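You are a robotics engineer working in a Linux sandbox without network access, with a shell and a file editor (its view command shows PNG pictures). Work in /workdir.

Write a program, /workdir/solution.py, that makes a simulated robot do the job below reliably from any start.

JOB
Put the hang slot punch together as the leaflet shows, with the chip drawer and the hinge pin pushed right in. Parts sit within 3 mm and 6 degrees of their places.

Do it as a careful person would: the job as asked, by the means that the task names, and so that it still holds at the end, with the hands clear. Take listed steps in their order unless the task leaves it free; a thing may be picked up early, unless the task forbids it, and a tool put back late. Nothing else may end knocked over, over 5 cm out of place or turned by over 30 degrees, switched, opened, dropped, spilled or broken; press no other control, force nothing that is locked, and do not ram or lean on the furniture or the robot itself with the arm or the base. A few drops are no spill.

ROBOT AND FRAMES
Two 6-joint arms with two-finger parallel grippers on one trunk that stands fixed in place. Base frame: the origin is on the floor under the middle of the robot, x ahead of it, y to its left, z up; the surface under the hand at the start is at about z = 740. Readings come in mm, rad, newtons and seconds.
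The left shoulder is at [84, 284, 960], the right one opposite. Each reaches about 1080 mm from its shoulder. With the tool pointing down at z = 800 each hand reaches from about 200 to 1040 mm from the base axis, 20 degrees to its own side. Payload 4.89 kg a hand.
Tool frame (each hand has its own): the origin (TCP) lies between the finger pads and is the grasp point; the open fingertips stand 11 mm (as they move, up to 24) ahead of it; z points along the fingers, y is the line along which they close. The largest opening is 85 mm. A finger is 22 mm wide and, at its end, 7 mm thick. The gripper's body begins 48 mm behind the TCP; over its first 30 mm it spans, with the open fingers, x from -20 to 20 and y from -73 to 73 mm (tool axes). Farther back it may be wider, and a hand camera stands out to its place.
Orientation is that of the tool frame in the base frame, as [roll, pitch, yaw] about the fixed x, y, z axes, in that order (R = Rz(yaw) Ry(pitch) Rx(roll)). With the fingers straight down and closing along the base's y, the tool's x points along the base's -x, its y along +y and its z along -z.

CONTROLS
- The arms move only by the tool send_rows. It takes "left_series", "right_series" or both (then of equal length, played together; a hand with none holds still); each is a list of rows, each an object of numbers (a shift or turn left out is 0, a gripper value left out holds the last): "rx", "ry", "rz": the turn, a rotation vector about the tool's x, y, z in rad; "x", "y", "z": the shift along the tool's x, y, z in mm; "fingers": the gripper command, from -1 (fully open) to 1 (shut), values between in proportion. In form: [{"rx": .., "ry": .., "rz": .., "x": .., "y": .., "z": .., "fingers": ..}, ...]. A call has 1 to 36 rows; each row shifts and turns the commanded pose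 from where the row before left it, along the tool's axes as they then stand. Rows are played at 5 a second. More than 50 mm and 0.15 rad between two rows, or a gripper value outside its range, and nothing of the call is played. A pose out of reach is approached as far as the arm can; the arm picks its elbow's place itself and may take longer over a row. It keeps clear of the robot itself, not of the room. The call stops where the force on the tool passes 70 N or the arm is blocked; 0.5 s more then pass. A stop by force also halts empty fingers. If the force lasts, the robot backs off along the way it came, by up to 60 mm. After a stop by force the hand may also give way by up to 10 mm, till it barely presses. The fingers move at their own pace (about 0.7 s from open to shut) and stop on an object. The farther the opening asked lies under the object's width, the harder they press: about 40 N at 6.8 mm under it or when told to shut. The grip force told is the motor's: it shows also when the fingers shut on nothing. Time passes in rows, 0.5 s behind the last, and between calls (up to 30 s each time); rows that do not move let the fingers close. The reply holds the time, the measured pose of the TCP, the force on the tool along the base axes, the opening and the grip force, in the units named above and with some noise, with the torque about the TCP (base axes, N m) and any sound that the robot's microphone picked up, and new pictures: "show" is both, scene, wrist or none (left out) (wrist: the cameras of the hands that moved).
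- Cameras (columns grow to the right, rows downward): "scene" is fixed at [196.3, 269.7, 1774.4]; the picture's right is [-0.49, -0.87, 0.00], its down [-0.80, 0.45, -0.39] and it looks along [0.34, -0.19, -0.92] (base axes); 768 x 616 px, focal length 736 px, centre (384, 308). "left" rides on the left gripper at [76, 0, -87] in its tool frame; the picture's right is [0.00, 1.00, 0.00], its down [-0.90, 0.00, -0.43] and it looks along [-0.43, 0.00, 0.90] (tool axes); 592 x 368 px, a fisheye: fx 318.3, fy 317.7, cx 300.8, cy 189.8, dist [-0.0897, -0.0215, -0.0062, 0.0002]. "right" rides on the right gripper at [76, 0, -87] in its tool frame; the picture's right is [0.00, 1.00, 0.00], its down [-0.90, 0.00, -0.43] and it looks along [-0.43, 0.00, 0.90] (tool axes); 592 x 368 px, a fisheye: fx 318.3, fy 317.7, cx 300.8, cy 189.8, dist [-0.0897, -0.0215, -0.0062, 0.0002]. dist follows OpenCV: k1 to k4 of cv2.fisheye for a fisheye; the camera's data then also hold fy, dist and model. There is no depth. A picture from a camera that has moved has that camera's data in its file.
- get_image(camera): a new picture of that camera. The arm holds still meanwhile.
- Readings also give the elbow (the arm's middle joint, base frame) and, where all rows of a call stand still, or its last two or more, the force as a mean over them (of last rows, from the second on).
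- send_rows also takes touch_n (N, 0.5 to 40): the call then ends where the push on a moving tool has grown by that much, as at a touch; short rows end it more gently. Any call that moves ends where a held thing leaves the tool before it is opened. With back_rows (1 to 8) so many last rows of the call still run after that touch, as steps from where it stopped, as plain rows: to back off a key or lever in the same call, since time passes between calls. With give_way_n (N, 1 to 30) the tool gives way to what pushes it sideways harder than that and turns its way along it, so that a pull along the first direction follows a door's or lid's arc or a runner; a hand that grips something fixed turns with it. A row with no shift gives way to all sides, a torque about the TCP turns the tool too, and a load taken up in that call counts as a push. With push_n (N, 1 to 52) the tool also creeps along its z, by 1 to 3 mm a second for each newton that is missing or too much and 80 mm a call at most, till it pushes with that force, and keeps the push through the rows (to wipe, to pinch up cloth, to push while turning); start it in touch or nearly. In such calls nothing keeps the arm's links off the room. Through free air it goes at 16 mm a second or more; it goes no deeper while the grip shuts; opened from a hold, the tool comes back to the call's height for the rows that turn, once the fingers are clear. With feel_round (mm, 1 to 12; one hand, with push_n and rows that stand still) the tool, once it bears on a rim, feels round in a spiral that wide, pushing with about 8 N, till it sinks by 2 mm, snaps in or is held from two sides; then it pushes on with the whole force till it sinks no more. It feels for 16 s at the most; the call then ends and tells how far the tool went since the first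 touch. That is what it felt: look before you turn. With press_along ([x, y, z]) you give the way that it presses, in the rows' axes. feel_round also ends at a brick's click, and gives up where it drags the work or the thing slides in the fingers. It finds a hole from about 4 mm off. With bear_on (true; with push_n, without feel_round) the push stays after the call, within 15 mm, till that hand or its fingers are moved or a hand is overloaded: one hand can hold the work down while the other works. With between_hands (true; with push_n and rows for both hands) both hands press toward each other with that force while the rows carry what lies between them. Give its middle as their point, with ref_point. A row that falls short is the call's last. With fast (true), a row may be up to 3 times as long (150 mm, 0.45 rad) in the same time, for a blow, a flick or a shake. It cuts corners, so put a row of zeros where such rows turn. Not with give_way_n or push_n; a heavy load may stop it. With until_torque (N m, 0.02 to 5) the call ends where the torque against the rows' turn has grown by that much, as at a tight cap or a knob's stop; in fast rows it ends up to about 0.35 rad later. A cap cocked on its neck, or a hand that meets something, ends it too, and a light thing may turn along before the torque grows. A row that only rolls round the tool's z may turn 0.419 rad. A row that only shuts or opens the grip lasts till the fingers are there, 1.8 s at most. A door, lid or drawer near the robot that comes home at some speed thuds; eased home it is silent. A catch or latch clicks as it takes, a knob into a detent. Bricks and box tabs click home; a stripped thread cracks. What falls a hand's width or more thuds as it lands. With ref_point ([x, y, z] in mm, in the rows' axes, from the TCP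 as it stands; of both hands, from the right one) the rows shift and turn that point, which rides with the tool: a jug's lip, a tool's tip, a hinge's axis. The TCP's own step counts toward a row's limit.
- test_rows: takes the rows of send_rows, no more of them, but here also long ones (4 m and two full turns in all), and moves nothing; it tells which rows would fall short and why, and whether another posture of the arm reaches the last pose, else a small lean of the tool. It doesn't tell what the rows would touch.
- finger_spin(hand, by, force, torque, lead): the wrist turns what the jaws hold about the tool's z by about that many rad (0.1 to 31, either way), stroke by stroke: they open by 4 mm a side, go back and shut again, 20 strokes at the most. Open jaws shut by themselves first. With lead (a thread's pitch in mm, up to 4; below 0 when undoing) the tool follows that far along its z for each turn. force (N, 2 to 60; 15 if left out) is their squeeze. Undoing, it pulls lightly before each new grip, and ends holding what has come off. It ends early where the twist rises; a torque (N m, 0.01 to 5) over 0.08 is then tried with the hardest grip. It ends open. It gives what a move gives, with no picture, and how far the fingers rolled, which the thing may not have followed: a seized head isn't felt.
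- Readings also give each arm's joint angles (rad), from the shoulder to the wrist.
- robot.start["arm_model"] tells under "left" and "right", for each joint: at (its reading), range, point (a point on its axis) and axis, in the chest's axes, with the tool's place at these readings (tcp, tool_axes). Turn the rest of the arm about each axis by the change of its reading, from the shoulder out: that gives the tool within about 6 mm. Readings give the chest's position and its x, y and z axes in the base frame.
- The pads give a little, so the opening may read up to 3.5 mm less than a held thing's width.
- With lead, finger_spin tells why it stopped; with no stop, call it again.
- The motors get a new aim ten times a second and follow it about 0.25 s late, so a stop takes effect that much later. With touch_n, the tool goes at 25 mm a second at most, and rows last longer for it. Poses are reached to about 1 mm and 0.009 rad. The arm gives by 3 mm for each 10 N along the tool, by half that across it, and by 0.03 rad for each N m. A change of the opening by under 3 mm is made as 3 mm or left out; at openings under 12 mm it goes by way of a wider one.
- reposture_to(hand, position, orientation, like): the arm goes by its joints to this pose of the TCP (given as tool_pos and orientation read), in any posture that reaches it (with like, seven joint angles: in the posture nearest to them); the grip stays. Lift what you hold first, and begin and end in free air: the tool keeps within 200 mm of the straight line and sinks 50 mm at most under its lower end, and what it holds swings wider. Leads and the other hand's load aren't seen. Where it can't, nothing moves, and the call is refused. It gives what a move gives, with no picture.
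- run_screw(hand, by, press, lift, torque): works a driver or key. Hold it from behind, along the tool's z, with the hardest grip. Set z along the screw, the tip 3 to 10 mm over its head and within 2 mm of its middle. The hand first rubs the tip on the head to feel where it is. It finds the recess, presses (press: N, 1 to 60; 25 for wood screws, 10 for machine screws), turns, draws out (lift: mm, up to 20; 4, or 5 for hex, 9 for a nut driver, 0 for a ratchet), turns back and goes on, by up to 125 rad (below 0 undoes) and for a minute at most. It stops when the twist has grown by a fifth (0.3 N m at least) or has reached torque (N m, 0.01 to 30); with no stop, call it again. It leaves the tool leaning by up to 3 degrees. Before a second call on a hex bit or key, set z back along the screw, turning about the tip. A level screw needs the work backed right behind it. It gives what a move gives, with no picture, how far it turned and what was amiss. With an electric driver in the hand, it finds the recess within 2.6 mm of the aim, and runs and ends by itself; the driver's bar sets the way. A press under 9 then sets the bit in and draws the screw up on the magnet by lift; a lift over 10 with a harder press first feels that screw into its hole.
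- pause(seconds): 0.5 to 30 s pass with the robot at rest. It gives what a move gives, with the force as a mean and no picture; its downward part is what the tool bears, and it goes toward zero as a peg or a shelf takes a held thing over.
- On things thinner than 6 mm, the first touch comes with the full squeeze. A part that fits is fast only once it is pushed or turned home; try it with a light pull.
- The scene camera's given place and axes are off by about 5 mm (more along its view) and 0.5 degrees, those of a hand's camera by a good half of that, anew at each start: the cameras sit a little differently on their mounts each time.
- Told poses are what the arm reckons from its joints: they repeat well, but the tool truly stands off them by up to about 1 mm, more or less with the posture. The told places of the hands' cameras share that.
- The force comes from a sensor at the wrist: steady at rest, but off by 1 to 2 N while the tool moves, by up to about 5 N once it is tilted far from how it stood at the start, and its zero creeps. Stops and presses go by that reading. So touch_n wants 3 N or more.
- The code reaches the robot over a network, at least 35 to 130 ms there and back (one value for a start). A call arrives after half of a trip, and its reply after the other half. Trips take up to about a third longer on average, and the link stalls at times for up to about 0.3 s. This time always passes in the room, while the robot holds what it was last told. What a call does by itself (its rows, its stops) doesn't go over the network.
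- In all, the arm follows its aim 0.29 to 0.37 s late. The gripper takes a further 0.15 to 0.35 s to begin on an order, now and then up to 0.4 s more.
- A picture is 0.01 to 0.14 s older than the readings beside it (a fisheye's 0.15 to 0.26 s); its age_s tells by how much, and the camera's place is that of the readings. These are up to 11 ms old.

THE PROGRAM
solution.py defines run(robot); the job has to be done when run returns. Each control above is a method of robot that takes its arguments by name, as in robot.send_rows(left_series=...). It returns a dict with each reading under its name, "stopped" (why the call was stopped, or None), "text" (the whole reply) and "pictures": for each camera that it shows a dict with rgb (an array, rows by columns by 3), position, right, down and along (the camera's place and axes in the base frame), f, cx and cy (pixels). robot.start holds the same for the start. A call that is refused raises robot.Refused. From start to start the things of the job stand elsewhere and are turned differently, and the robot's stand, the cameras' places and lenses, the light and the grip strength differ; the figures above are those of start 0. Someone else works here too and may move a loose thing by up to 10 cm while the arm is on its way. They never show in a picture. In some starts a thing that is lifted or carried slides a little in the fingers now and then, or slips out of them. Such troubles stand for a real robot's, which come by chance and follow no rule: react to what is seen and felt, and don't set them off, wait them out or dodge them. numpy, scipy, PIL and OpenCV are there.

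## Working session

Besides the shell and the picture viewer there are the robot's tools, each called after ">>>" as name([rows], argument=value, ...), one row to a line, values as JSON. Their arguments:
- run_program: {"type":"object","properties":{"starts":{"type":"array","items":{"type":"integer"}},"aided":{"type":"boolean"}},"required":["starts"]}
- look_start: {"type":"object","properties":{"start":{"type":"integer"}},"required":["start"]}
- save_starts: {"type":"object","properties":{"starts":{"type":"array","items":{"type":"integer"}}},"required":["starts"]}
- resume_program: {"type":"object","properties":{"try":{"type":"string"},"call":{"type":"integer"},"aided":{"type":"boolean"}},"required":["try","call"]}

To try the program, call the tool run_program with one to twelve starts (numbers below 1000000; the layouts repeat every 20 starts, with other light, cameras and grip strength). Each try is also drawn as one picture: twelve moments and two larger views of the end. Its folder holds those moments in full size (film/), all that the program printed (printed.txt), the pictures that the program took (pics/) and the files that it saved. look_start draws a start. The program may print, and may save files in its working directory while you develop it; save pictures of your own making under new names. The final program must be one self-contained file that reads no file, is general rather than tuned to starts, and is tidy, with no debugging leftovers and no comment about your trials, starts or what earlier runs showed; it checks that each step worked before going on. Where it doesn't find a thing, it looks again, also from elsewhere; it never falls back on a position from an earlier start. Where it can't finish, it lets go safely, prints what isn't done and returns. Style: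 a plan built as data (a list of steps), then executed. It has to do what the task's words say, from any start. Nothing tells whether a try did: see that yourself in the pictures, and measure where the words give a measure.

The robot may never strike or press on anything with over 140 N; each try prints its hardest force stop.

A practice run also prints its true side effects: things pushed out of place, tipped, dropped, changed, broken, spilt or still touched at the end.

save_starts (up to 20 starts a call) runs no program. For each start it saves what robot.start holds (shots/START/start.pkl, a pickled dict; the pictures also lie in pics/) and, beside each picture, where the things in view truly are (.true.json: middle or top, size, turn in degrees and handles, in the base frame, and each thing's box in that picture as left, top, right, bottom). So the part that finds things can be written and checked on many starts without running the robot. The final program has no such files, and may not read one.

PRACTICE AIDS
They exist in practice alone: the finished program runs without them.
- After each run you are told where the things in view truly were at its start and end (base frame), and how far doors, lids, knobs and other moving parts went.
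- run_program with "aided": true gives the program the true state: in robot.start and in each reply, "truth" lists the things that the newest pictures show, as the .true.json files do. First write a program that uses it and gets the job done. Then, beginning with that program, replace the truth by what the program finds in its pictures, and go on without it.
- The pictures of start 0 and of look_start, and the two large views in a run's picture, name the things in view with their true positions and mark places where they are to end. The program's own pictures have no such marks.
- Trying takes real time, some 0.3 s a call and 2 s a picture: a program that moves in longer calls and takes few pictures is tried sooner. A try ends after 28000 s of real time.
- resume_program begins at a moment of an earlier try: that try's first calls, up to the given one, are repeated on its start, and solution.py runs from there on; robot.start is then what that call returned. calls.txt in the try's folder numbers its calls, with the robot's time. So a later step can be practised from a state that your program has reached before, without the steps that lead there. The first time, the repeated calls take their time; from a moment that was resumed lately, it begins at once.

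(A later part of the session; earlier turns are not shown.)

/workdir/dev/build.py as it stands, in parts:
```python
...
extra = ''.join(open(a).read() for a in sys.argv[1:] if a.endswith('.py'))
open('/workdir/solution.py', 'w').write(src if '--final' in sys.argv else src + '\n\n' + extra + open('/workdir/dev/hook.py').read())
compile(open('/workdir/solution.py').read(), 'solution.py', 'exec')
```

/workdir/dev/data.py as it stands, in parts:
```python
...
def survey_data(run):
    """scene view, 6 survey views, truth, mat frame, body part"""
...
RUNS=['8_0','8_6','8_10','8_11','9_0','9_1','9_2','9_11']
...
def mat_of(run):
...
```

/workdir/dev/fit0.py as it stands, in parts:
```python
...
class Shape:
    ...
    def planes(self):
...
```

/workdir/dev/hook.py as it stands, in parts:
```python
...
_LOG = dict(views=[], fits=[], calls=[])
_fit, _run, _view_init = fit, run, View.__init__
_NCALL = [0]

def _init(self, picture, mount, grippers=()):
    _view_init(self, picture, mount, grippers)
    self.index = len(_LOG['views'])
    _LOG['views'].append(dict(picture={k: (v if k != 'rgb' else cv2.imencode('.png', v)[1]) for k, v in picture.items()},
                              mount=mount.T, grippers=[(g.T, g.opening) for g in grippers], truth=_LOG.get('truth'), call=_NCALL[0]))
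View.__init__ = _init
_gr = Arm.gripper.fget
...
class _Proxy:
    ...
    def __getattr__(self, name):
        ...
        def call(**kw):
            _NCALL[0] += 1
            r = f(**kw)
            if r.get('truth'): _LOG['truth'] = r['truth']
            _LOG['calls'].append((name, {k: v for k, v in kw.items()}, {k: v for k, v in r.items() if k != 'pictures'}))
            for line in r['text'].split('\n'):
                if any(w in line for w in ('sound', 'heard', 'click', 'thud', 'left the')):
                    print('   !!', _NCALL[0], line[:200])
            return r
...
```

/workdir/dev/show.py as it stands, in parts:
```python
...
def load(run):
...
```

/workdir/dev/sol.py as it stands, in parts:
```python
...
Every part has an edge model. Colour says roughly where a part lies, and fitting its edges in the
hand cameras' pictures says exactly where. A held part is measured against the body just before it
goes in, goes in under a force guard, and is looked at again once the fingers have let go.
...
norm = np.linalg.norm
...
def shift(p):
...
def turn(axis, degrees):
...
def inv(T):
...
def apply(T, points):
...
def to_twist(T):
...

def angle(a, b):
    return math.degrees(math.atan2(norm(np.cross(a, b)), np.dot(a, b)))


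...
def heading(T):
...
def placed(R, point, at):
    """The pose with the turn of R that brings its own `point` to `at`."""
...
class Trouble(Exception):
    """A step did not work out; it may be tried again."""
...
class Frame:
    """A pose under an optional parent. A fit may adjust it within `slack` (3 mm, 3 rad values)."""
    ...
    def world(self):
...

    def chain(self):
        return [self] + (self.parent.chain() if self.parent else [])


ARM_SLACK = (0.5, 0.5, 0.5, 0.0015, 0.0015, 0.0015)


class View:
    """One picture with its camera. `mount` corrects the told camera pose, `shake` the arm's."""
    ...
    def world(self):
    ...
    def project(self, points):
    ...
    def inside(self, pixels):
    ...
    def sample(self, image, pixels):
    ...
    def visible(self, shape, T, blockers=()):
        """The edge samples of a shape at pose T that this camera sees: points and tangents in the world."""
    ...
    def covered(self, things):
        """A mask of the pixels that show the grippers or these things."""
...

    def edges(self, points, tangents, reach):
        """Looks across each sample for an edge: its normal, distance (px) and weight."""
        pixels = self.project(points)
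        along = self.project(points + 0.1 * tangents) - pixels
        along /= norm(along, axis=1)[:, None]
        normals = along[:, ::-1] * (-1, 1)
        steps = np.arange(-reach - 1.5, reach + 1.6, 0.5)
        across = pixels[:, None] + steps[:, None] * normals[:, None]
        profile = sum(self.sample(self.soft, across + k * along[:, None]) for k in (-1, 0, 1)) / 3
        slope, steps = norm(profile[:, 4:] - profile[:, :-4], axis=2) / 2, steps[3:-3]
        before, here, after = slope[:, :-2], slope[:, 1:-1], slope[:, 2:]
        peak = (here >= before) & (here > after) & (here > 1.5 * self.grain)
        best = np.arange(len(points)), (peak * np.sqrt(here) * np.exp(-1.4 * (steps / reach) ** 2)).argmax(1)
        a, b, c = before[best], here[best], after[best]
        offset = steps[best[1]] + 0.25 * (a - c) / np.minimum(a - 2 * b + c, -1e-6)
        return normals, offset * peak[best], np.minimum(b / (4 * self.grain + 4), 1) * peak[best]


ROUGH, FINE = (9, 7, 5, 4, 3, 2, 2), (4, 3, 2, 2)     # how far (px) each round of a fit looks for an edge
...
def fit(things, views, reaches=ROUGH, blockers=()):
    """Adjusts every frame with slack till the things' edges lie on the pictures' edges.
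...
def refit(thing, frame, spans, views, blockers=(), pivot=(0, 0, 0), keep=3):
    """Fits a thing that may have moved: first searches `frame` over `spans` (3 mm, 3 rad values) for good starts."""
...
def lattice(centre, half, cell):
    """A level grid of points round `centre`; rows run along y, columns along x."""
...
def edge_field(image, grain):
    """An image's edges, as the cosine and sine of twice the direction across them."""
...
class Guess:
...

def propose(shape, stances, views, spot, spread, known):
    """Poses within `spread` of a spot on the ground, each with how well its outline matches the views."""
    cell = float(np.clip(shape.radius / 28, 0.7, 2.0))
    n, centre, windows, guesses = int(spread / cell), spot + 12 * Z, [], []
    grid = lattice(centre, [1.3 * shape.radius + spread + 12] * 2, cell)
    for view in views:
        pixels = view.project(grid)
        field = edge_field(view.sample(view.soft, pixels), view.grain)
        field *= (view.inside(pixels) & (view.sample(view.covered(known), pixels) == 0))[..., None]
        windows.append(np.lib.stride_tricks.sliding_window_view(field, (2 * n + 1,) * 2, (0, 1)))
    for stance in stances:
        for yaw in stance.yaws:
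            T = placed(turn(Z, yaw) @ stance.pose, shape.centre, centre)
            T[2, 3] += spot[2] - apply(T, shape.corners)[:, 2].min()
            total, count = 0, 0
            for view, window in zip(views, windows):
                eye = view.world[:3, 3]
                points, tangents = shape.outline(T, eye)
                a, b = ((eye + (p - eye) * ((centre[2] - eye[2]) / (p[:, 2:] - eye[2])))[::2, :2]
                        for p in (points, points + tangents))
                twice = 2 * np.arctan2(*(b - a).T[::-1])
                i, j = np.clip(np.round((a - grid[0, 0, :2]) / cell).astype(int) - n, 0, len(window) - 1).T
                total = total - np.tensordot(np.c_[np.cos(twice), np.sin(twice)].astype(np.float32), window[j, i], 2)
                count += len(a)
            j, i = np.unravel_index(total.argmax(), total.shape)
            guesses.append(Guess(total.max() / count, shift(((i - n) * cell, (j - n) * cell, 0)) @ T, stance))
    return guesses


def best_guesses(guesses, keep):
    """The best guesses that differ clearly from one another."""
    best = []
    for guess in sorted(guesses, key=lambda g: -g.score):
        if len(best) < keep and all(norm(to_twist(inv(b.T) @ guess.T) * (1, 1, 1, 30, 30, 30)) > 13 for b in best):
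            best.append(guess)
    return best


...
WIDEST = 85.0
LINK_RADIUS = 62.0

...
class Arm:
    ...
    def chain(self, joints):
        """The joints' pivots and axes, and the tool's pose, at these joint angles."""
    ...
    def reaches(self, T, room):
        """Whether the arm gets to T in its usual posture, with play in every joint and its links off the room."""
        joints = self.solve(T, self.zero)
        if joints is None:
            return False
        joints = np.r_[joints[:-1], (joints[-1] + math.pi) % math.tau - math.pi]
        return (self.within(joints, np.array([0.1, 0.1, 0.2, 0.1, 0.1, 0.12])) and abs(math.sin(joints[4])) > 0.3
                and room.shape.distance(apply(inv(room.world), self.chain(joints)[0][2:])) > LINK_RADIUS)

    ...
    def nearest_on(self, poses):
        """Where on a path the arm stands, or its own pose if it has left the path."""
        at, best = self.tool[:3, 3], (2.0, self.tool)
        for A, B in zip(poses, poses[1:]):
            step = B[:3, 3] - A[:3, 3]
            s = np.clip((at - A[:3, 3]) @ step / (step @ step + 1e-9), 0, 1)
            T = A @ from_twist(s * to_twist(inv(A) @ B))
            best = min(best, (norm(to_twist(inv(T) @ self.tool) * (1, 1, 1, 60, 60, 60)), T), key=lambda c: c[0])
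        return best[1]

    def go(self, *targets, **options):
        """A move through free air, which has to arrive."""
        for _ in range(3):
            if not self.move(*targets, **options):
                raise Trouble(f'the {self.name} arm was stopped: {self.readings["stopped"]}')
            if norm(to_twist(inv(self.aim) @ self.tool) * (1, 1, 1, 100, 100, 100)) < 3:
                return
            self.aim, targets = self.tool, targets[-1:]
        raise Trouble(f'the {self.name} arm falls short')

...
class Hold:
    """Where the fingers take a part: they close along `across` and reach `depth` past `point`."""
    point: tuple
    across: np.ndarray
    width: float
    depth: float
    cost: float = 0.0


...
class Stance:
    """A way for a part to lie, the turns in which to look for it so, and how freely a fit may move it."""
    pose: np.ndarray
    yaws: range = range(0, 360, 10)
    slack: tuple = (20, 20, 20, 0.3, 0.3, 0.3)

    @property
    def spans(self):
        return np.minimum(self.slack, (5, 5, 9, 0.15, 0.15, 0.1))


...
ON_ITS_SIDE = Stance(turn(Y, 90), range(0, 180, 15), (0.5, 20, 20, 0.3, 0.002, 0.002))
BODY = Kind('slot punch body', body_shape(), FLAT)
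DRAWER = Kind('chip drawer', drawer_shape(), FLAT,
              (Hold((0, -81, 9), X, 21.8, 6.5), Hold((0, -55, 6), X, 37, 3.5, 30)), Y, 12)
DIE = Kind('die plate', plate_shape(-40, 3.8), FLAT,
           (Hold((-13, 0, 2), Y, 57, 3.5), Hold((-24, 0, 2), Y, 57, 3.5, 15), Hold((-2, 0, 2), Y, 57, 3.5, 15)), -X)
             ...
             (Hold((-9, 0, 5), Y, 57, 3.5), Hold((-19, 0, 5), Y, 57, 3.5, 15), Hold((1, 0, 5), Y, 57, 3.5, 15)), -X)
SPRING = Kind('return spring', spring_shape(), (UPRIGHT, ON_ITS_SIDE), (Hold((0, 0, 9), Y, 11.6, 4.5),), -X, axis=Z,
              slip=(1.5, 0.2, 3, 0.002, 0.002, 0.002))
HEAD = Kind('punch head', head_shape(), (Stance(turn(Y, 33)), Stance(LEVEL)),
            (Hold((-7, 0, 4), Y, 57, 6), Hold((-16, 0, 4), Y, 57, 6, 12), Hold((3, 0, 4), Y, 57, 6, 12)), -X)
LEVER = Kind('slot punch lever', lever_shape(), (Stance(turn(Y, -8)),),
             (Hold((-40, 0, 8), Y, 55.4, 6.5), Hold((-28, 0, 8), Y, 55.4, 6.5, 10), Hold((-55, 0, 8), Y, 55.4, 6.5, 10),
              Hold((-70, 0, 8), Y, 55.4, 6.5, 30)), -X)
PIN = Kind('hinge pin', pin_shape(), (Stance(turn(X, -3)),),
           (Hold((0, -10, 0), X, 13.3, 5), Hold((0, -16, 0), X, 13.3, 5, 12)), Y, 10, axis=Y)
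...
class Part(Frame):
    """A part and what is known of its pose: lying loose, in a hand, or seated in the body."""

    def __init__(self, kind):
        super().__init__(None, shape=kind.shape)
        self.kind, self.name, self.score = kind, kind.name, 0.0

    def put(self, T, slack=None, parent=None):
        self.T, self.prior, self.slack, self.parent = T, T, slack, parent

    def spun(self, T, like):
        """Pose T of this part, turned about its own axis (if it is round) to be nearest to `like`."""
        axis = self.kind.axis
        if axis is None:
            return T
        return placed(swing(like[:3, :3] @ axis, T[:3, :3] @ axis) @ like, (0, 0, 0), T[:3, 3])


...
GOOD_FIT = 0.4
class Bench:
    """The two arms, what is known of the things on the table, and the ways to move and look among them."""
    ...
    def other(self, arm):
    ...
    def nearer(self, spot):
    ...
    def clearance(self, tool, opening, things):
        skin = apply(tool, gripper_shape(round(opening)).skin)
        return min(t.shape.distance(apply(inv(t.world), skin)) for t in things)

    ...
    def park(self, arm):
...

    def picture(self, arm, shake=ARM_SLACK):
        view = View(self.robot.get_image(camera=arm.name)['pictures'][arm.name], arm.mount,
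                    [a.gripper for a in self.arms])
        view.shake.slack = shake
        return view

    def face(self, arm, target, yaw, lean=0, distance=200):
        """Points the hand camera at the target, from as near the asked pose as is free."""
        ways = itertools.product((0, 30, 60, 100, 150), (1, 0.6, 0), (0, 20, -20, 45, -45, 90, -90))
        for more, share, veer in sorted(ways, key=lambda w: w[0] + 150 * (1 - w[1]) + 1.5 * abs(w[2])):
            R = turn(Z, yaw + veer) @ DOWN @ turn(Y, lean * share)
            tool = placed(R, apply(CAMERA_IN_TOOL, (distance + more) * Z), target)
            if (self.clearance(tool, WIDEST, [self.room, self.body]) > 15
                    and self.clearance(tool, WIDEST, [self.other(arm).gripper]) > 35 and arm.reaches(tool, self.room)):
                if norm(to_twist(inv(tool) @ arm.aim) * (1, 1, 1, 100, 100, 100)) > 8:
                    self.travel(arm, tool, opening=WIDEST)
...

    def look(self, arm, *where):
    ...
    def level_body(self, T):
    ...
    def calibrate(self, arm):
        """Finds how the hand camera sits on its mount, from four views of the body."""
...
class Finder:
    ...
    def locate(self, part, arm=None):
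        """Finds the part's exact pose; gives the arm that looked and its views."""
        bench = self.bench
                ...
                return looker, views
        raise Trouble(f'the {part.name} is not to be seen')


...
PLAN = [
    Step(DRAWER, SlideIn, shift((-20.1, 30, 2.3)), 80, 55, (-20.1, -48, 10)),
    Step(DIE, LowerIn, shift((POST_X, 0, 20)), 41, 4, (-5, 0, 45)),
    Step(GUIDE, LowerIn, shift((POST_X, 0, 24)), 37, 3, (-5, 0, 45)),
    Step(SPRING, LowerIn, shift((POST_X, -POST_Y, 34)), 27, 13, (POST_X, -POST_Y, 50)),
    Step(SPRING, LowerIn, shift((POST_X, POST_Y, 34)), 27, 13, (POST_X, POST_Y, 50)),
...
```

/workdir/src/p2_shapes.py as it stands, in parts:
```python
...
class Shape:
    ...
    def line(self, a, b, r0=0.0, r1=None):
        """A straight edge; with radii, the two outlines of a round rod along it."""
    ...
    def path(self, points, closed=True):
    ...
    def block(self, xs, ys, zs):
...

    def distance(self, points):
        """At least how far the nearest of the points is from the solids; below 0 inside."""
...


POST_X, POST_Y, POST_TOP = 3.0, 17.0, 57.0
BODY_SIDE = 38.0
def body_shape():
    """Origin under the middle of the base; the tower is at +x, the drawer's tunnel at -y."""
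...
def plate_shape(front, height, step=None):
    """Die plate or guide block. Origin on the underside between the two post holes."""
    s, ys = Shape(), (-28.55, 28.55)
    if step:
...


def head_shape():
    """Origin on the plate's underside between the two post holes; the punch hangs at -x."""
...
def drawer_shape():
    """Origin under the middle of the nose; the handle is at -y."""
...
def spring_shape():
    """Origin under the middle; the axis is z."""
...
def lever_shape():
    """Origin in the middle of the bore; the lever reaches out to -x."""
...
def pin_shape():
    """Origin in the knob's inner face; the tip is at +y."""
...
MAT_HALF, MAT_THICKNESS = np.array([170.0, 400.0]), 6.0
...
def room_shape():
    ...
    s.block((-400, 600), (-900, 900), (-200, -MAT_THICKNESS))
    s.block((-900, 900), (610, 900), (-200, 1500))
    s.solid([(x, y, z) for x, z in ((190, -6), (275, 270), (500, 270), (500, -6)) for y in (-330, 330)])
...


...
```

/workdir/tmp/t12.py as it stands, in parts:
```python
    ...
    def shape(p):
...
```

View /workdir/tmp/m.png

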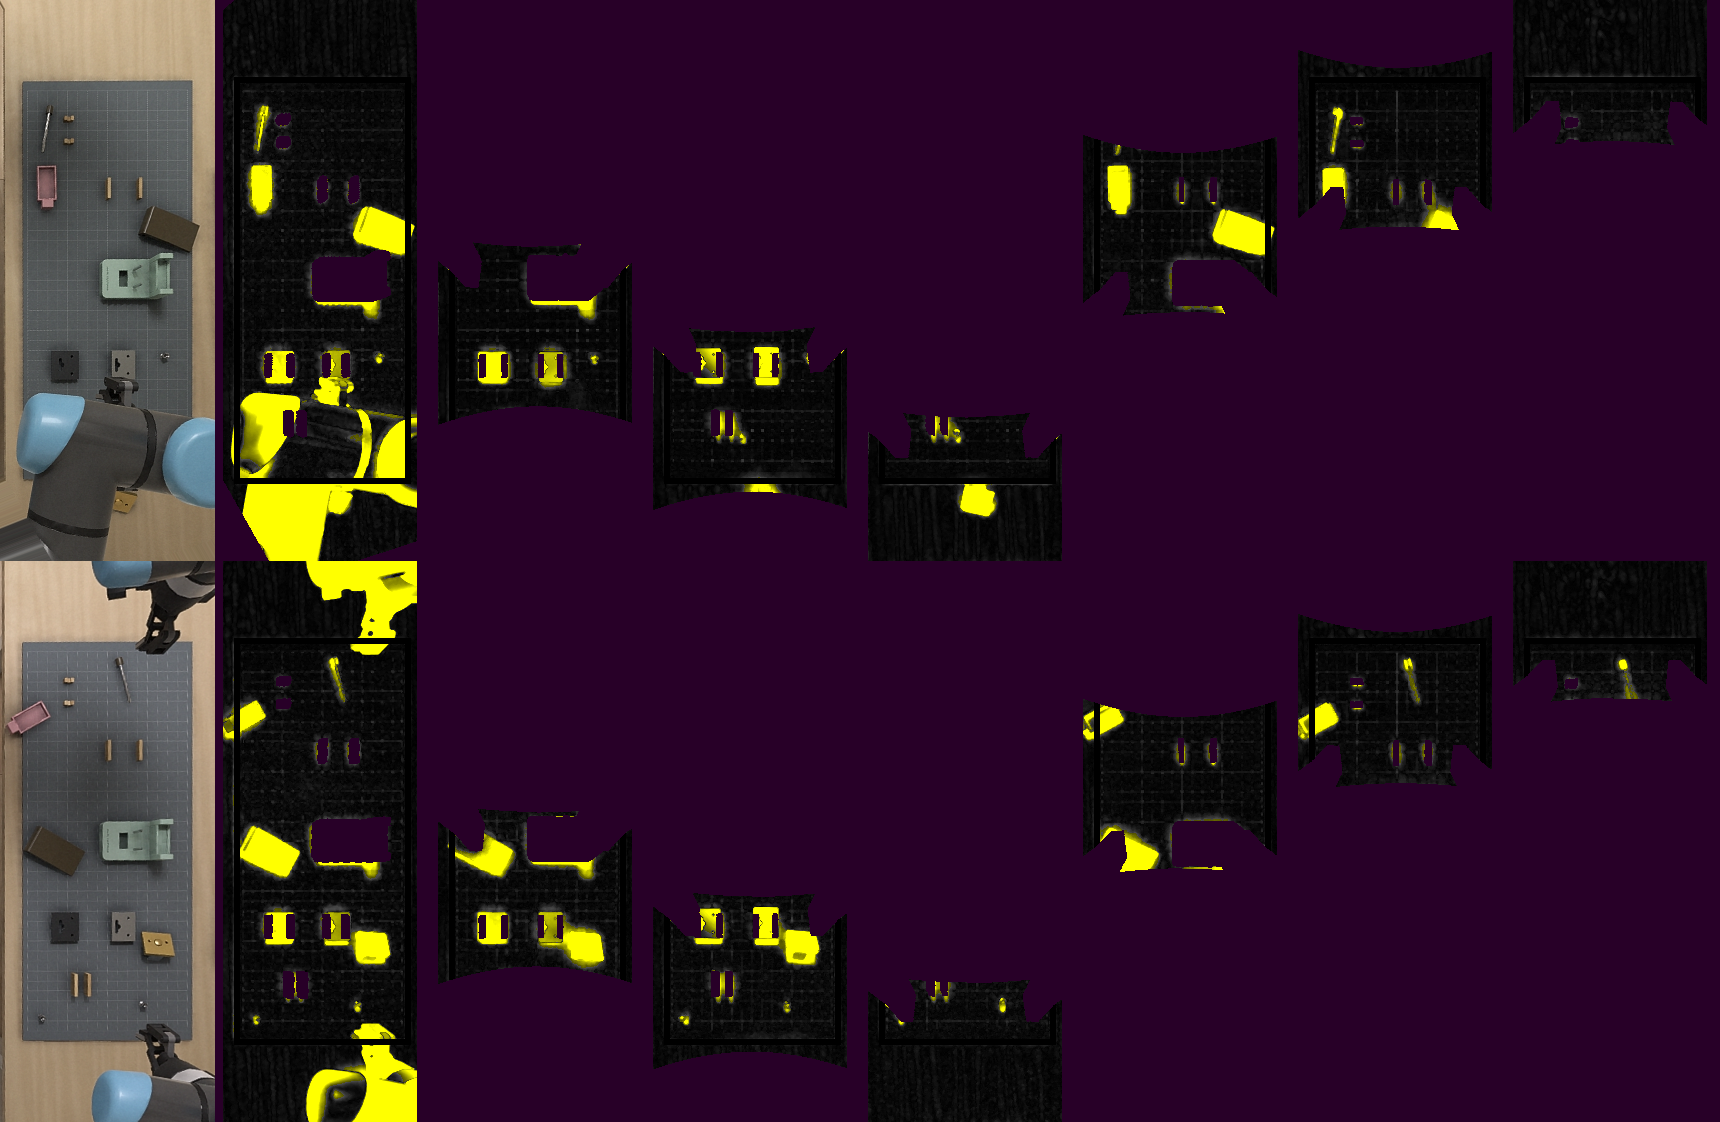

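```bash
cd /workdir && python3 - <<'E'
p='src/p2_shapes.py'; s=open(p).read()
old=s[s.index("    def distance(self, points):"):s.index("POST_X, POST_Y")]
s=s.replace(old,'''    def distances(self, points):
        """At least how far each point is from the solids; below 0 inside."""
        return np.min([(points @ planes[:, :3].T + planes[:, 3]).max(1) for planes in self.planes], 0)


''')
s=s.replace("s.block((-900, 900), (610, 900), (-200, 1500))","s.block((-900, 900), (612, 900), (-200, 1500))")
open(p,'w').write(s)

p='src/p3_vision.py'; s=open(p).read()
s=s.replace('''    def chain(self):
        return [self] + (self.parent.chain() if self.parent else [])
''','''    def chain(self):
        return [self] + (self.parent.chain() if self.parent else [])

    def distances(self, points):
        return self.shape.distances(apply(inv(self.world), points))
''')
s=s.replace('''    def edges(self, points, tangents, reach):''','''    def explained(self, things):
        """A mask of the pixels that show the grippers or these things' edges."""
        lines = np.zeros(self.rgb.shape[:2], np.uint8)
        for thing in things:
            points, tangents = self.visible(thing.shape, thing.world, [t for t in things if t is not thing])
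            ends = np.stack([points + k * thing.shape.gap * tangents for k in (-0.6, 0.6)], 1)
            cv2.polylines(lines, np.int32(np.round(self.project(ends))), False, 1, 4)
        return lines | self.covered(())

    def edges(self, points, tangents, reach):''')
old=s[s.index("def propose("):s.index("    for stance in stances:")]
s=s.replace(old,'''def propose(shape, stances, views, masks, spot, spread):
    """Poses within `spread` of a spot on the ground, each with how well its outline matches the unmasked views."""
    cell = float(np.clip(shape.radius / 28, 0.7, 2.0))
    n, centre, windows, guesses = int(spread / cell), spot + 12 * Z, [], []
    grid = lattice(centre, [1.3 * shape.radius + spread + 12] * 2, cell)
    for view, mask in zip(views, masks):
        pixels = view.project(grid)
        field = edge_field(view.sample(view.soft, pixels), view.grain)
        field *= (view.inside(pixels) & (view.sample(mask, pixels) == 0))[..., None]
        windows.append(np.lib.stride_tricks.sliding_window_view(field, (2 * n + 1,) * 2, (0, 1)))
''')
s=s.replace('''        if len(best) < keep and all(norm(to_twist(inv(b.T) @ guess.T) * (1, 1, 1, 30, 30, 30)) > 13 for b in best):
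            best.append(guess)
    return best
''','''        if len(best) < keep and all(apart(other.T, guess.T, 30) > 13 for other in best):
            best.append(guess)
    return best


def oddness(view, grid, zones, things):
    """How far each grid point's colour is from the even colour of its zone, and which points the view tells of."""
    pixels = view.project(grid)
    seen = view.inside(pixels) & (view.sample(view.covered(things), pixels) == 0)
    seen &= norm((pixels - view.middle) / view.focal, axis=-1) < 0.8
    image = np.log(cv2.medianBlur(view.sample(view.soft, pixels), 3).clip(0) + 8)
    rest = np.zeros_like(image)
    for zone in (seen & zone for zone in zones):
        if zone.sum() > 200:
            shade, even = image - np.median(image[zone], 0), 0
            for blur, tolerance in ((25, 0.34), (12, 0.17), (8, 0.1)):
                plain = (zone & (norm(shade - even, axis=2) < tolerance)).astype(np.float32)
                even = (cv2.GaussianBlur(shade * plain[..., None], (0, 0), blur)
                        / (cv2.GaussianBlur(plain, (0, 0), blur)[..., None] + 1e-3))
            rest[zone] = (shade - even)[zone]
    grey = rest.mean(2)
    return np.hypot(grey / 0.08, norm(rest - grey[..., None], axis=2) / 0.035), seen


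def peaks(image, count, least, spacing):
    """The rows and columns of an image's highest places, at least `spacing` apart."""
    image, found = image.astype(np.float32), []
    while len(found) < count and image.max() > least:
        found.append(np.unravel_index(image.argmax(), image.shape))
        cv2.circle(image, (int(found[-1][1]), int(found[-1][0])), round(spacing), -1e9, -1)
    return found
''')
open(p,'w').write(s)

p='src/p1_geometry.py'; s=open(p).read()
s=s.replace('''def angle(a, b):''','''def apart(A, B, arm):
    """How far two poses are apart, a turn counting as the way it moves a point at `arm`."""
    return norm(to_twist(inv(A) @ B) * (1, 1, 1, arm, arm, arm))


def angle(a, b):''')
open(p,'w').write(s)

p='src/p4_arm.py'; s=open(p).read()
s=s.replace("LINK_RADIUS = 62.0","LINK_RADIUS = 85.0")
s=s.replace("and room.shape.distance(apply(inv(room.world), self.chain(joints)[0][2:])) > LINK_RADIUS)",
 "and (room.distances(self.chain(joints)[0][2:]) > LINK_RADII).all())")
s=s.replace("LINK_RADIUS = 85.0","LINK_RADII = (85, 85, 75, 62)       # round the elbow and the three wrist joints")
s=s.replace("(norm(to_twist(inv(T) @ self.tool) * (1, 1, 1, 60, 60, 60)), T)","(apart(T, self.tool, 60), T)")
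s=s.replace("if norm(to_twist(inv(self.aim) @ self.tool) * (1, 1, 1, 100, 100, 100)) < 3:","if apart(self.aim, self.tool, 100) < 3:")
open(p,'w').write(s)

p='src/p6_bench.py'; s=open(p).read()
s=s.replace("return min(t.shape.distance(apply(inv(t.world), skin)) for t in things)","return min(thing.distances(skin).min() for thing in things)")
s=s.replace("if norm(to_twist(inv(tool) @ arm.aim) * (1, 1, 1, 100, 100, 100)) > 8:","if apart(tool, arm.aim, 100) > 8:")
s=s.replace('''    def picture(self, arm''','''    def free_spot(self, arm, part):
        """The most open place on the arm's half of the mat."""
        spots = lattice(apply(self.mat.T, (-10, arm.side * 200, 0)), (90, 120), 15).reshape(-1, 3)
        room = np.min([thing.distances(spots + 3 * Z) for thing in self.known(but=part)], 0)
        return spots[room.argmax()]

    def picture(self, arm''')
open(p,'w').write(s)
E
cat > src/p5_parts.py <<'E'
# ------------------------------------------------------------------------------------- parts

LEVEL = np.eye(4)


@dataclass(frozen=True, eq=False)
class Hold:
    """Where the fingers take a part: they close along `across` and reach `depth` past `point`."""
    point: tuple
    across: np.ndarray
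    width: float
    depth: float
    cost: float = 0.0


@dataclass(frozen=True, eq=False)
class Stance:
    """A way for a part to lie, the turns in which to look for it so, and how freely a fit may move it."""
    pose: np.ndarray
    yaws: range = range(0, 360, 10)
    slack: tuple = (20, 20, 20, 0.3, 0.3, 0.3)

    @property
    def spans(self):
        return np.minimum(self.slack, (5, 5, 9, 0.15, 0.15, 0.1))


def stances(*turns):
    return tuple(Stance(turn(axis, degrees)) for axis, degrees in turns)


@dataclass(frozen=True, eq=False)
class Kind:
    name: str
    shape: Shape
    stances: tuple                  # the ways it usually lies, the best first
    tumbled: tuple = ()             # other ways it may lie after a fall
    holds: tuple = ()
    twins: tuple = (LEVEL,)         # moves that bring it onto itself
    camera_side: np.ndarray = None  # the side of the body from which the hand camera sees it go in best
    lean: float = 0.0               # how far the hand should lean back from the body as it goes in
    slip: tuple = (4, 0.7, 4, 0.01, 0.15, 0.01)     # how far it may be off its place in the fingers (tool axes)


BODY = Kind('slot punch body', body_shape(), (Stance(LEVEL, slack=(20, 20, 3, 0.01, 0.01, 0.3)),))
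DRAWER = Kind(
    'chip drawer', drawer_shape(), stances((Y, 0)), stances((Y, 180), (Y, 90), (Y, -90), (X, 15), (X, -15)),
    (Hold((0, -81, 9), X, 21.8, 6.5), Hold((0, -55, 6), X, 37, 3.5, 30), Hold((0, -35, 6), X, 37, 3.5, 45),
     Hold((0, -78, 9), Z, 15.4, 8, 45)), camera_side=Y, lean=12)
DIE = Kind(
    'die plate', plate_shape(-40, 3.8), stances((Y, 0)), stances((Y, 22), (Y, -22), (X, 22), (X, -22)),
    (Hold((-13, 0, 2), Y, 57, 3.5), Hold((-24, 0, 2), Y, 57, 3.5, 15), Hold((-2, 0, 2), Y, 57, 3.5, 15),
     Hold((-13, 0, 2), X, 54, 3.5, 45)), camera_side=-X)
GUIDE = Kind(
    'guide block', plate_shape(-32.1, 9.9, step=2), stances((Y, 0)),
    stances((Y, 180), (Y, 90), (Y, -90), (X, 90), (X, -90), (Y, 22), (Y, -22), (X, 22), (X, -22)),
    (Hold((-9, 0, 5), Y, 57, 3.5), Hold((-19, 0, 5), Y, 57, 3.5, 15), Hold((1, 0, 5), Y, 57, 3.5, 15),
     Hold((-9, 0, 6), X, 46.1, 3.5, 45)), camera_side=-X)
SPRING = Kind(
    'return spring', spring_shape(),
    (Stance(LEVEL, range(1), (20, 20, 0.5, 0.002, 0.002, 0.002)),
     Stance(turn(Y, 90), range(0, 180, 15), (0.5, 20, 20, 0.3, 0.002, 0.002))), (),
    (Hold((0, 0, 9), Y, 11.6, 4.5),),
    tuple(placed(turn(Z, spin) @ turn(Y, over), 7.8 * Z, 7.8 * Z) for spin in range(0, 360, 15) for over in (0, 180)),
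    camera_side=-X, slip=None)
HEAD = Kind(
    'punch head', head_shape(), stances((Y, 33), (Y, 0)), stances((Y, 170), (Y, -84), (X, 65), (X, -65)),
    (Hold((-7, 0, 4), Y, 57, 6), Hold((-16, 0, 4), Y, 57, 6, 12), Hold((3, 0, 4), Y, 57, 6, 12),
     Hold((-4, 0, 4), X, 48.5, 6, 45)), camera_side=-X)
LEVER = Kind(
    'slot punch lever', lever_shape(), stances((Y, -8)), stances((Y, 180), (X, 90), (X, -90), (Y, 14), (Y, -30)),
    (Hold((-40, 0, 8), Y, 56, 6.5), Hold((-28, 0, 8), Y, 56, 6.5, 10), Hold((-55, 0, 8), Y, 56, 6.5, 10),
     Hold((-70, 0, 8), Y, 56, 6.5, 30), Hold((-42, 0, 9), Z, 11.7, 0.5, 45)), camera_side=-X)
PIN_SLACK = (20, 20, 20, 0.3, 0.002, 0.3)
PIN = Kind(
    'hinge pin', pin_shape(), (Stance(turn(X, -3), slack=PIN_SLACK),),
    tuple(Stance(turn(X, tilt), slack=PIN_SLACK) for tilt in (14, -20)),
    (Hold((0, -10, 0), X, 13.6, 5), Hold((0, -16, 0), X, 13.6, 5, 12), Hold((0, 14, 0), X, 4.8, 3, 45)),
    camera_side=Y, lean=10)

BODY_SLACK = (10, 10, 0.7, 0.003, 0.003, 0.2)
SEAT_SLACK = (5, 5, 5, 0.1, 0.1, 0.1)


class Part(Frame):
    """A part and what is known of its pose: lying loose, in a hand, or seated in the body."""

    def __init__(self, kind):
        super().__init__(None, shape=kind.shape)
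        self.kind, self.name, self.stances = kind, kind.name, kind.stances
        self.score, self.last_seen = 0.0, None

    def put(self, T, slack=None, parent=None):
        self.T, self.prior, self.slack, self.parent = T, T, slack, parent

    def lose(self, near):
        """It may have fallen, so it may lie any way up."""
        self.put(None)
        self.last_seen, self.stances = near, self.kind.stances + self.kind.tumbled


@dataclass(frozen=True, eq=False)
class Grasp:
    pick: np.ndarray            # the tool's pose in the world
    in_hand: np.ndarray         # the part's pose in the tool frame
    hold: Hold
    opening: float


E
cat > src/p7_search.py <<'E'
# ------------------------------------------------------------------------------ finding parts

CELL = 2.0              # of the map in which parts stand out from mat and table
SWEEPS = (              # wide views of each half of the table: x and y on the mat, the hand's yaw and lean
    ((0, 60, 90, 15), (0, 230, 90, 15), (0, 400, 90, 15)),
    ((-60, 90, 0, 15), (80, 110, 0, 5), (80, 350, 0, 5), (-70, 370, 0, 15)))


class Finder:
    """Finds things: roughly in wide views, then exactly in close ones."""

    def __init__(self, bench):
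        self.bench = bench

    # ---- mat and body

    def overview(self, picture):
        """Places the mat, a cool oblong on the warm table, by the scene camera; gives the greenest spot on it."""
        bench, view, cell = self.bench, View(picture, Frame(LEVEL)), 4
        grid = lattice((500, 50, bench.floor), (400, 700), cell)
        pixels = view.project(grid)
        red, green, blue = np.moveaxis(np.log(view.sample(view.soft, pixels).clip(0) + 8), -1, 0) * view.inside(pixels)
        size = np.int32(2 * MAT_HALF / cell) + 1
        inner, outer = (cv2.boxFilter(red - blue, -1, tuple(s.tolist()), normalize=False) for s in (size, size + 10))
        contrast = (outer - inner) / ((size + 10).prod() - size.prod()) - inner / size.prod()
        margin = np.s_[size[1] // 2:-size[1] // 2, size[0] // 2:-size[0] // 2]
        bench.mat.T = shift(grid[margin][peaks(contrast[margin], 1, -np.inf, 1)[0]])
        on_mat = (abs(grid - bench.mat.T[:3, 3])[..., :2] < MAT_HALF).all(-1)
        greenness = cv2.blur(green - np.maximum(red, blue), (15, 15))
        return grid[peaks(np.where(on_mat, greenness, -1), 1, -np.inf, 1)[0]]

    def find_body(self, arm):
        """Looks for the body from above, and then closely."""
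        bench, body = self.bench, self.bench.body
        for each in bench.arms:
            bench.park(each)
        spot = self.overview(bench.robot.get_image(camera='scene')['pictures']['scene'])
        bench.level_body(shift(spot))
        view = bench.look(arm, spot, 0, 10, 290)
        guess = self.best_pose(body, [view], propose(body.shape, body.stances, [view], [view.covered(())], spot, 50), [])
        bench.level_body(guess.T if guess.score > GOOD_FIT else shift(spot))
        if guess.score < GOOD_FIT:
            raise Trouble('the body is not to be seen')

    def fit_mat(self, views):
        mat = self.bench.mat
        mat.prior, mat.slack = mat.T, (20, 20, 0.3, 0.001, 0.001, 0.02)
        refit(mat, mat, (28, 28, 0, 0, 0, 0.01), views, self.bench.known())
        print('mat', to_twist(mat.T).round(3), mat.scores.round(2))  # debug
        if mat.score < 0.75 * GOOD_FIT:
            raise Trouble('the mat is not to be made out')

    def start(self):
        """Finds mat and body, tunes the hand cameras on the body, and finds the loose parts."""
        bench = self.bench
        self.overview(bench.robot.start['pictures']['scene'])
        self.find_body(bench.left)
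        for arm in bench.arms:
            bench.park(bench.other(arm))
            bench.calibrate(arm)
        self.survey(SWEEPS[0])

    # ---- loose parts in wide views

    def survey(self, sweep):
        """Looks over the whole table and finds the loose parts anew; gives the views."""
        bench, views = self.bench, []
        for arm in bench.arms[::-1]:
            bench.park(bench.other(arm))
            views += [bench.look(arm, apply(bench.mat.T, (x, arm.side * y, 0)), -arm.side * yaw, lean, 310)
                      for x, y, yaw, lean in sweep]
        self.fit_mat(views)
        self.assign([part for part in bench.parts if part.parent is None], views)
        return views

    def assign(self, parts, views):
        """Gives each part the place that suits it best, the large parts first and the clearest first."""
        for part in parts:
            part.put(None)
        for group in ([p for p in parts if p.kind not in (PIN, SPRING)], [p for p in parts if p.kind is PIN],
                      [p for p in parts if p.kind is SPRING]):
            odd = self.odd_map(views) if group else None
            ranking = [(guess, part) for part in group for guess in self.guesses(part, views, odd)]
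            for guess, part in sorted(ranking, key=lambda pair: -pair[0].score):
                centre = apply(guess.T, [part.shape.centre])
                taken = any(p.T is not None and p.distances(centre)[0] < 6 for p in parts)
                print('   ', part.name, centre[0].round(), round(guess.score, 2), 'taken' if taken else '') if guess.score > 0.3 else 0  # debug
                if part.T is None and not taken and guess.score > 0.75 * GOOD_FIT:
                    part.put(guess.T)

    def odd_map(self, views):
        """A grid over the table, and for each point the share of the views that show something unknown there."""
        mat = self.bench.mat
        grid = lattice(mat.T[:3, 3], (204, 590), CELL)
        beyond = (abs(apply(inv(mat.T), grid)[..., :2]) - MAT_HALF).max(-1)
        zones = (beyond < -4, beyond > 7)
        odd, seen = np.moveaxis([oddness(view, grid, zones, self.bench.known()) for view in views], 1, 0)
        return grid, np.float32(np.clip(odd - 0.6, 0, 1).sum(0) / np.maximum(seen.sum(0), 1))

    def guesses(self, part, views, odd):
        """Poses for the part at the places where something of its size stands out, the best first."""
        (grid, share), known, found = odd, self.bench.known(but=part), []
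        blur = part.shape.radius / CELL / 2.5
        blobs = cv2.GaussianBlur(share, (0, 0), blur) - 0.7 * cv2.GaussianBlur(share, (0, 0), 2 * blur)
        for place in peaks(blobs, 7, 0.2 * blobs.max() + 0.002, 2 * blur):
            spot = grid[place]
            near = sorted(views, key=lambda view: angle(spot - view.world[:3, 3], view.world[:3, 2]))
            near = [view for view in near if view.shows(spot)][:2] or near[:1]
            proposals = self.proposals(part, near, spot, 10 + 0.35 * part.shape.radius, known)
            found.append(self.best_pose(part, near, proposals, known, thorough=False))
        part.put(None)
        return best_guesses(found, 5)

    # ---- one part in close views

    def proposals(self, part, views, spot, spread, known):
        """Poses near the spot: on the mat or the table, or on what stands there."""
        mat = self.bench.mat
        on_mat = (abs(apply(inv(mat.T), spot)[:2]) < MAT_HALF).all()
        floors = {self.bench.floor - (0 if on_mat else MAT_THICKNESS)}
        for thing in known:
            for solid in thing.shape.solids:
                corners = apply(thing.world, solid)
                if (corners.min(0)[:2] < spot[:2]).all() and (spot[:2] < corners.max(0)[:2]).all():
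                    floors.add(round(corners[:, 2].max()))
        masks = [view.explained(known) for view in views]
        return [guess for floor in floors
                for guess in propose(part.shape, part.stances, views, masks, np.r_[spot[:2], floor], spread)]

    def best_pose(self, part, views, guesses, known, thorough=True):
        """Fits the part from the best of the guesses and leaves it at the pose that fits best."""
        def fitted(guess, search=False):
            for view in views:
                view.shake.T = view.shake.prior
            part.put(guess.T, guess.stance.slack)
            if search:
                refit(part, part, guess.stance.spans, views, known, part.shape.centre)
            else:
                fit([part], views, (7, 5) + FINE if part.shape.radius > 20 else FINE, known)
            unusual = guess.stance not in part.kind.stances
            return Guess((part.score + part.scores.min()) / 2 - 0.03 * unusual, part.T, guess.stance)

        guesses = [fitted(guess) for guess in best_guesses(guesses, 4 + len(part.stances) if thorough else 3)]
        if not thorough:
            return best_guesses(guesses, 1)[0]
        guesses = [fitted(guess, search=True) for guess in best_guesses(guesses, 2 + len(part.stances) // 3)]
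        print('   rivals', np.round([g.score for g in guesses], 2))  # debug
        return fitted(best_guesses(guesses, 1)[0])

    def spots(self, part):
        """Where to look for the part: where it was, round about there, and then wherever it seems to be."""
        bench = self.bench
        if part.T is not None:
            part.last_seen = part.centre
            yield part.last_seen
        if part.last_seen is not None:
            spot = np.r_[part.last_seen[:2], bench.floor]
            arm = bench.nearer(spot)
            bench.park(bench.other(arm))
            views = [bench.look(arm, spot, yaw, 10, 310) for yaw in (45, -45)]
            yield from self.likely_spots(part, views, 2)
            if bench.body.distances(spot[None] + 10 * Z)[0] < 60:
                yield from apply(bench.body.T, [(5, 0, 40), (-30, 0, 25), (40, 0, 55)])
        part.stances = part.kind.stances + part.kind.tumbled
        for sweep in SWEEPS[::-1]:
            yield from self.likely_spots(part, self.survey(sweep), 3)

    def likely_spots(self, part, views, count):
        part.put(None)
        guesses = self.guesses(part, views, self.odd_map(views))
        print('   likely', [(apply(g.T, part.shape.centre).round().tolist(), round(float(g.score), 2)) for g in guesses])  # debug
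        return [apply(guess.T, part.shape.centre) for guess in guesses[:count] if guess.score > 0.5 * GOOD_FIT]

    def locate(self, part, arm=None):
        """Finds the part's exact pose; gives the arm that looked and its views."""
        bench = self.bench
        for spot in self.spots(part):
            looker, known = arm or bench.nearer(spot), bench.known(but=part)
            bench.park(bench.other(looker))
            views = [bench.look(looker, spot, yaw, -5, 180) for yaw in (-50, 50)]
            self.best_pose(part, views, self.proposals(part, views, spot, 22, known), known)
            print('found', part.name, part.centre.round(1), part.T[:3, 2].round(3), round(heading(part.T)), part.scores.round(2))  # debug
            if part.scores.min() > GOOD_FIT and part.score > 1.2 * GOOD_FIT:
                return looker, views
            part.put(None)
        raise Trouble(f'the {part.name} is not to be seen')


E
python3 - <<'E'
p='/workdir/src/p3_vision.py'; s=open(p).read()
s=s.replace('''    def explained(self''','''    def shows(self, point):
        pixel = self.project(point)
        return self.inside(pixel) and not self.covered(())[int(pixel[1]), int(pixel[0])]

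    def explained(self''')
open(p,'w').write(s)
p='/workdir/dev/build.py'
open(p,'w').write('''import sys, glob, re
src = ''.join(open(f).read() for f in sorted(glob.glob('/workdir/src/p*.py')))
open('/workdir/dev/sol.py', 'w').write(src)
if '--final' in sys.argv:
    out = ''.join(l for l in src.splitlines(True) if not l.rstrip().endswith('# debug'))
else:
    src = ''.join(l.replace('print(', '_dbg(') if l.rstrip().endswith('# debug') else l for l in src.splitlines(True))
    out = src + '\\n\\n' + ''.join(open(a).read() for a in sys.argv[1:] if a.endswith('.py')) + open('/workdir/dev/hook.py').read()
open('/workdir/solution.py', 'w').write(out)
compile(out, 'solution.py', 'exec')
''')
p='/workdir/dev/hook.py'; s=open(p).read()
s=s.replace("_NCALL = [0]\n","""_NCALL = [0]
import builtins as _builtins
_DBG = open('debug.txt', 'w')
def _dbg(*a):
    _builtins.print(f'[{_NCALL[0]}]', *a, file=_DBG, flush=True)
def print(*a):
    _builtins.print(*a); _dbg(*a)
""")
s=s.replace("print('   !!', _NCALL[0], line[:200])","_dbg('   !!', line[:200])")
s=s.replace("if r.get('truth'): _LOG['truth'] = r['truth']","if r.get('truth'): _LOG['truth'] = r['truth']\n            _LOG.setdefault('cpu', []).append(_time.process_time())")
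open(p,'w').write(s)
E
python3 dev/build.py
cat > tmp/t14.py <<'E'
from sys import path; path.insert(0,'/workdir/dev')
from data import *
class B: floor=746.
for s in list(range(20))+RUNS:
    b=B(); b.mat=Frame(None)
    if isinstance(s,int): pic=pickle.load(open(f'shots/{s}/start.pkl','rb'))['pictures']['scene']; m=mat_of(f'0_{s}')
    else:
        pic=dict(load(s)['views'][0]['picture']); pic['rgb']=cv2.imdecode(pic['rgb'],1); m=mat_of(s)
    g=Finder(b).overview(pic)
    print(s,(b.mat.T[:2,3]-m[:2]).round(),(g-m-(42,0,0))[:2].round(),end=' | ')
E
python3 tmp/t14.py
cat > tmp/t15.py <<'E'
from sys import path; path.insert(0,'/workdir/dev')
from data import *
import time
def fake(mat,body):
    b=Bench.__new__(Bench); b.floor=746.; b.mat=mat; b.body=body; b.parts=[Part(s.kind) for s in PLAN]; return b
if __name__=='__main__':
  for run in sys.argv[1:] or RUNS:
    scene,views,T,mat,body=survey_data(run); b=fake(mat,body); f=Finder(b); t0=time.time()
    mat.T=shift((13,-18,0))@mat.T; f.fit_mat(views); print(run,mat.T[:3,3]-mat_of(run))
    f.assign(b.parts,views)
    print('RESULT',run,round(time.time()-t0),[(p.name.split()[-1],None if p.T is None else round(min(norm(p.centre-t['centre']) for t in T if t['name']==p.name),1)) for p in b.parts])
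E
python3 tmp/t15.py 9_0 9_1 | sed 's/np.float64//g'
```

```text
0 [  4. -10.] [ 50. -22.] | 1 [-2.  6.] [48.  2.] | 2 [-4.  6.] [42. 14.] | 3 [ 12. -10.] [54.  6.] | 4 [10.  6.] [56.  6.] | 5 [-2.  6.] [48.  2.] | 6 [ 6. -2.] [48. -6.] | 7 [-8. -4.] [2. 4.] | 8 [ 4. 10.] [54.  6.] | 9 [-8.  0.] [30.  0.] | 10 [ 4. -2.] [58. -6.] | 11 [16. 14.] [58. 22.] | 12 [-2. 10.] [4. 2.] | 13 [16.  2.] [14.  6.] | 14 [2. 2.] [44.  2.] | 15 [ 6. -4.] [44.  8.] | 16 [-8.  6.] [34.  2.] | 17 [ 8. -4.] [ 54. -12.] | 18 [ -4. -10.] [ 42. -14.] | 19 [  4. -10.] [46. -2.] | 8_0 [  4. -18.] [26. -2.] | 8_6 [ 6. -2.] [48. -6.] | 8_10 [ 4. -2.] [58. -2.] | 8_11 [16. 14.] [58. 22.] | 9_0 [  4. -18.] [ 54. -26.] | 9_1 [-2.  2.] [24. 14.] | 9_2 [-4. -2.] [42.  2.] | 9_11 [16. 14.] [58. 22.] | mat [531.808  84.05  745.427   0.001  -0.      0.   ] [0.39 0.56 0.86 0.82 0.77 0.82]
9_0 [-0.19163695  0.05042534 -0.5731606 ]
    slot punch lever [651. -13. 753.] 0.93 
    guide block [558. 255. 756.] 0.84 
    chip drawer [ 407. -100.  751.] 0.83 
    punch head [551. 519. 745.] 0.78 
    guide block [ 396. -104.  740.] 0.58 taken
    guide block [550. 527. 757.] 0.58 taken
    die plate [563. 253. 745.] 0.52 
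    die plate [ 395. -111.  751.] 0.52 taken
    slot punch lever [529. 254. 749.] 0.52 taken
    die plate [549. 524. 743.] 0.51 taken
    punch head [650. -11. 785.] 0.51 
    chip drawer [413. -84. 757.] 0.5 taken
    die plate [445. 253. 753.] 0.49 
    slot punch lever [420. 254. 749.] 0.49 
    die plate [669.  -7. 767.] 0.49 taken
    guide block [682.  -3. 747.] 0.45 taken
    guide block [ 397. -118.  753.] 0.44 taken
    slot punch lever [400. -87. 748.] 0.43 taken
    punch head [427. -85. 766.] 0.43 
    chip drawer [623. -12. 746.] 0.39 
    slot punch lever [532. 519. 745.] 0.39 taken
    punch head [559. 257. 751.] 0.38 taken
    punch head [ 414. -102.  753.] 0.36 taken
    chip drawer [551. 258. 751.] 0.36 taken
    chip drawer [546. 531. 748.] 0.34 taken
    hinge pin [ 408. -216.  743.] 0.73 
    hinge pin [584. 135. 747.] 0.42 
    hinge pin [578. 289. 745.] 0.38 
    hinge pin [446. 225. 752.] 0.36 
    hinge pin [600. 130. 747.] 0.36 
    return spring [511. 395. 754.] 0.69 
    return spring [511. 395. 754.] 0.69 taken
    return spring [644. 242. 752.] 0.57 
    return spring [644. 242. 752.] 0.57 
    return spring [546. 288. 752.] 0.37 taken
    return spring [546. 288. 752.] 0.37 taken
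    return spring [519. 496. 746.] 0.36 
    return spring [519. 496. 746.] 0.36 
    return spring [462. 370. 752.] 0.32 
    return spring [462. 370. 752.] 0.32 
RESULT 9_0 22 [('drawer', (2.9)), ('plate', (119.9)), ('block', (0.9)), ('spring', (0.7)), ('spring', (6.9)), ('head', (2.8)), ('lever', (1.1)), ('pin', (7.9))]
mat [481.598 -16.298 745.194  -0.      0.001   0.001] [0.41 0.51 0.7  0.76 0.7  0.79]
9_1 [-0.40240918 -0.29848986 -0.80631801]
    slot punch lever [374.   4. 755.] 0.76 
    chip drawer [ 318. -258.  753.] 0.67 
    punch head [574. 194. 752.] 0.63 
    slot punch lever [395. 134. 745.] 0.48 
    punch head [ 334. -265.  762.] 0.48 taken
    guide block [401. 153. 750.] 0.47 
    guide block [ 329. -261.  744.] 0.46 taken
    die plate [395. 151. 750.] 0.46 taken
    die plate [ 328. -266.  751.] 0.45 taken
    slot punch lever [511. 177. 756.] 0.45 
    slot punch lever [ 314. -291.  747.] 0.43 
    die plate [579. 193. 745.] 0.42 
    die plate [579. 193. 745.] 0.42 taken
    die plate [388.  18. 741.] 0.4 
    guide block [572. 195. 751.] 0.38 
    chip drawer [510. 142. 759.] 0.37 
    slot punch lever [576. 221. 753.] 0.36 taken
    punch head [402. 151. 764.] 0.33 
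    chip drawer [574. 184. 754.] 0.33 taken
    guide block [400.  20. 754.] 0.33 taken
    hinge pin [532. 188. 747.] 0.53 
    hinge pin [531. 154. 745.] 0.49 
    hinge pin [516.  31. 745.] 0.44 
    hinge pin [ 515. -338.  745.] 0.42 
    hinge pin [530. 167. 751.] 0.38 
    return spring [549. 310. 754.] 0.62 
    return spring [549. 310. 754.] 0.62 taken
    return spring [ 503. -370.  752.] 0.57 
    return spring [ 503. -370.  752.] 0.57 
    return spring [351. 348. 752.] 0.5 
    return spring [412. 264. 752.] 0.5 
    return spring [412. 264. 752.] 0.5 
    return spring [352. 348. 752.] 0.5 
    return spring [540. 165. 752.] 0.41 
    return spring [540. 165. 752.] 0.41 
RESULT 9_1 24 [('drawer', (1.4)), ('plate', (189.5)), ('block', (107.6)), ('spring', (1.6)), ('spring', (682.2)), ('head', (2.1)), ('lever', (1.6)), ('pin', (525.7))]
```

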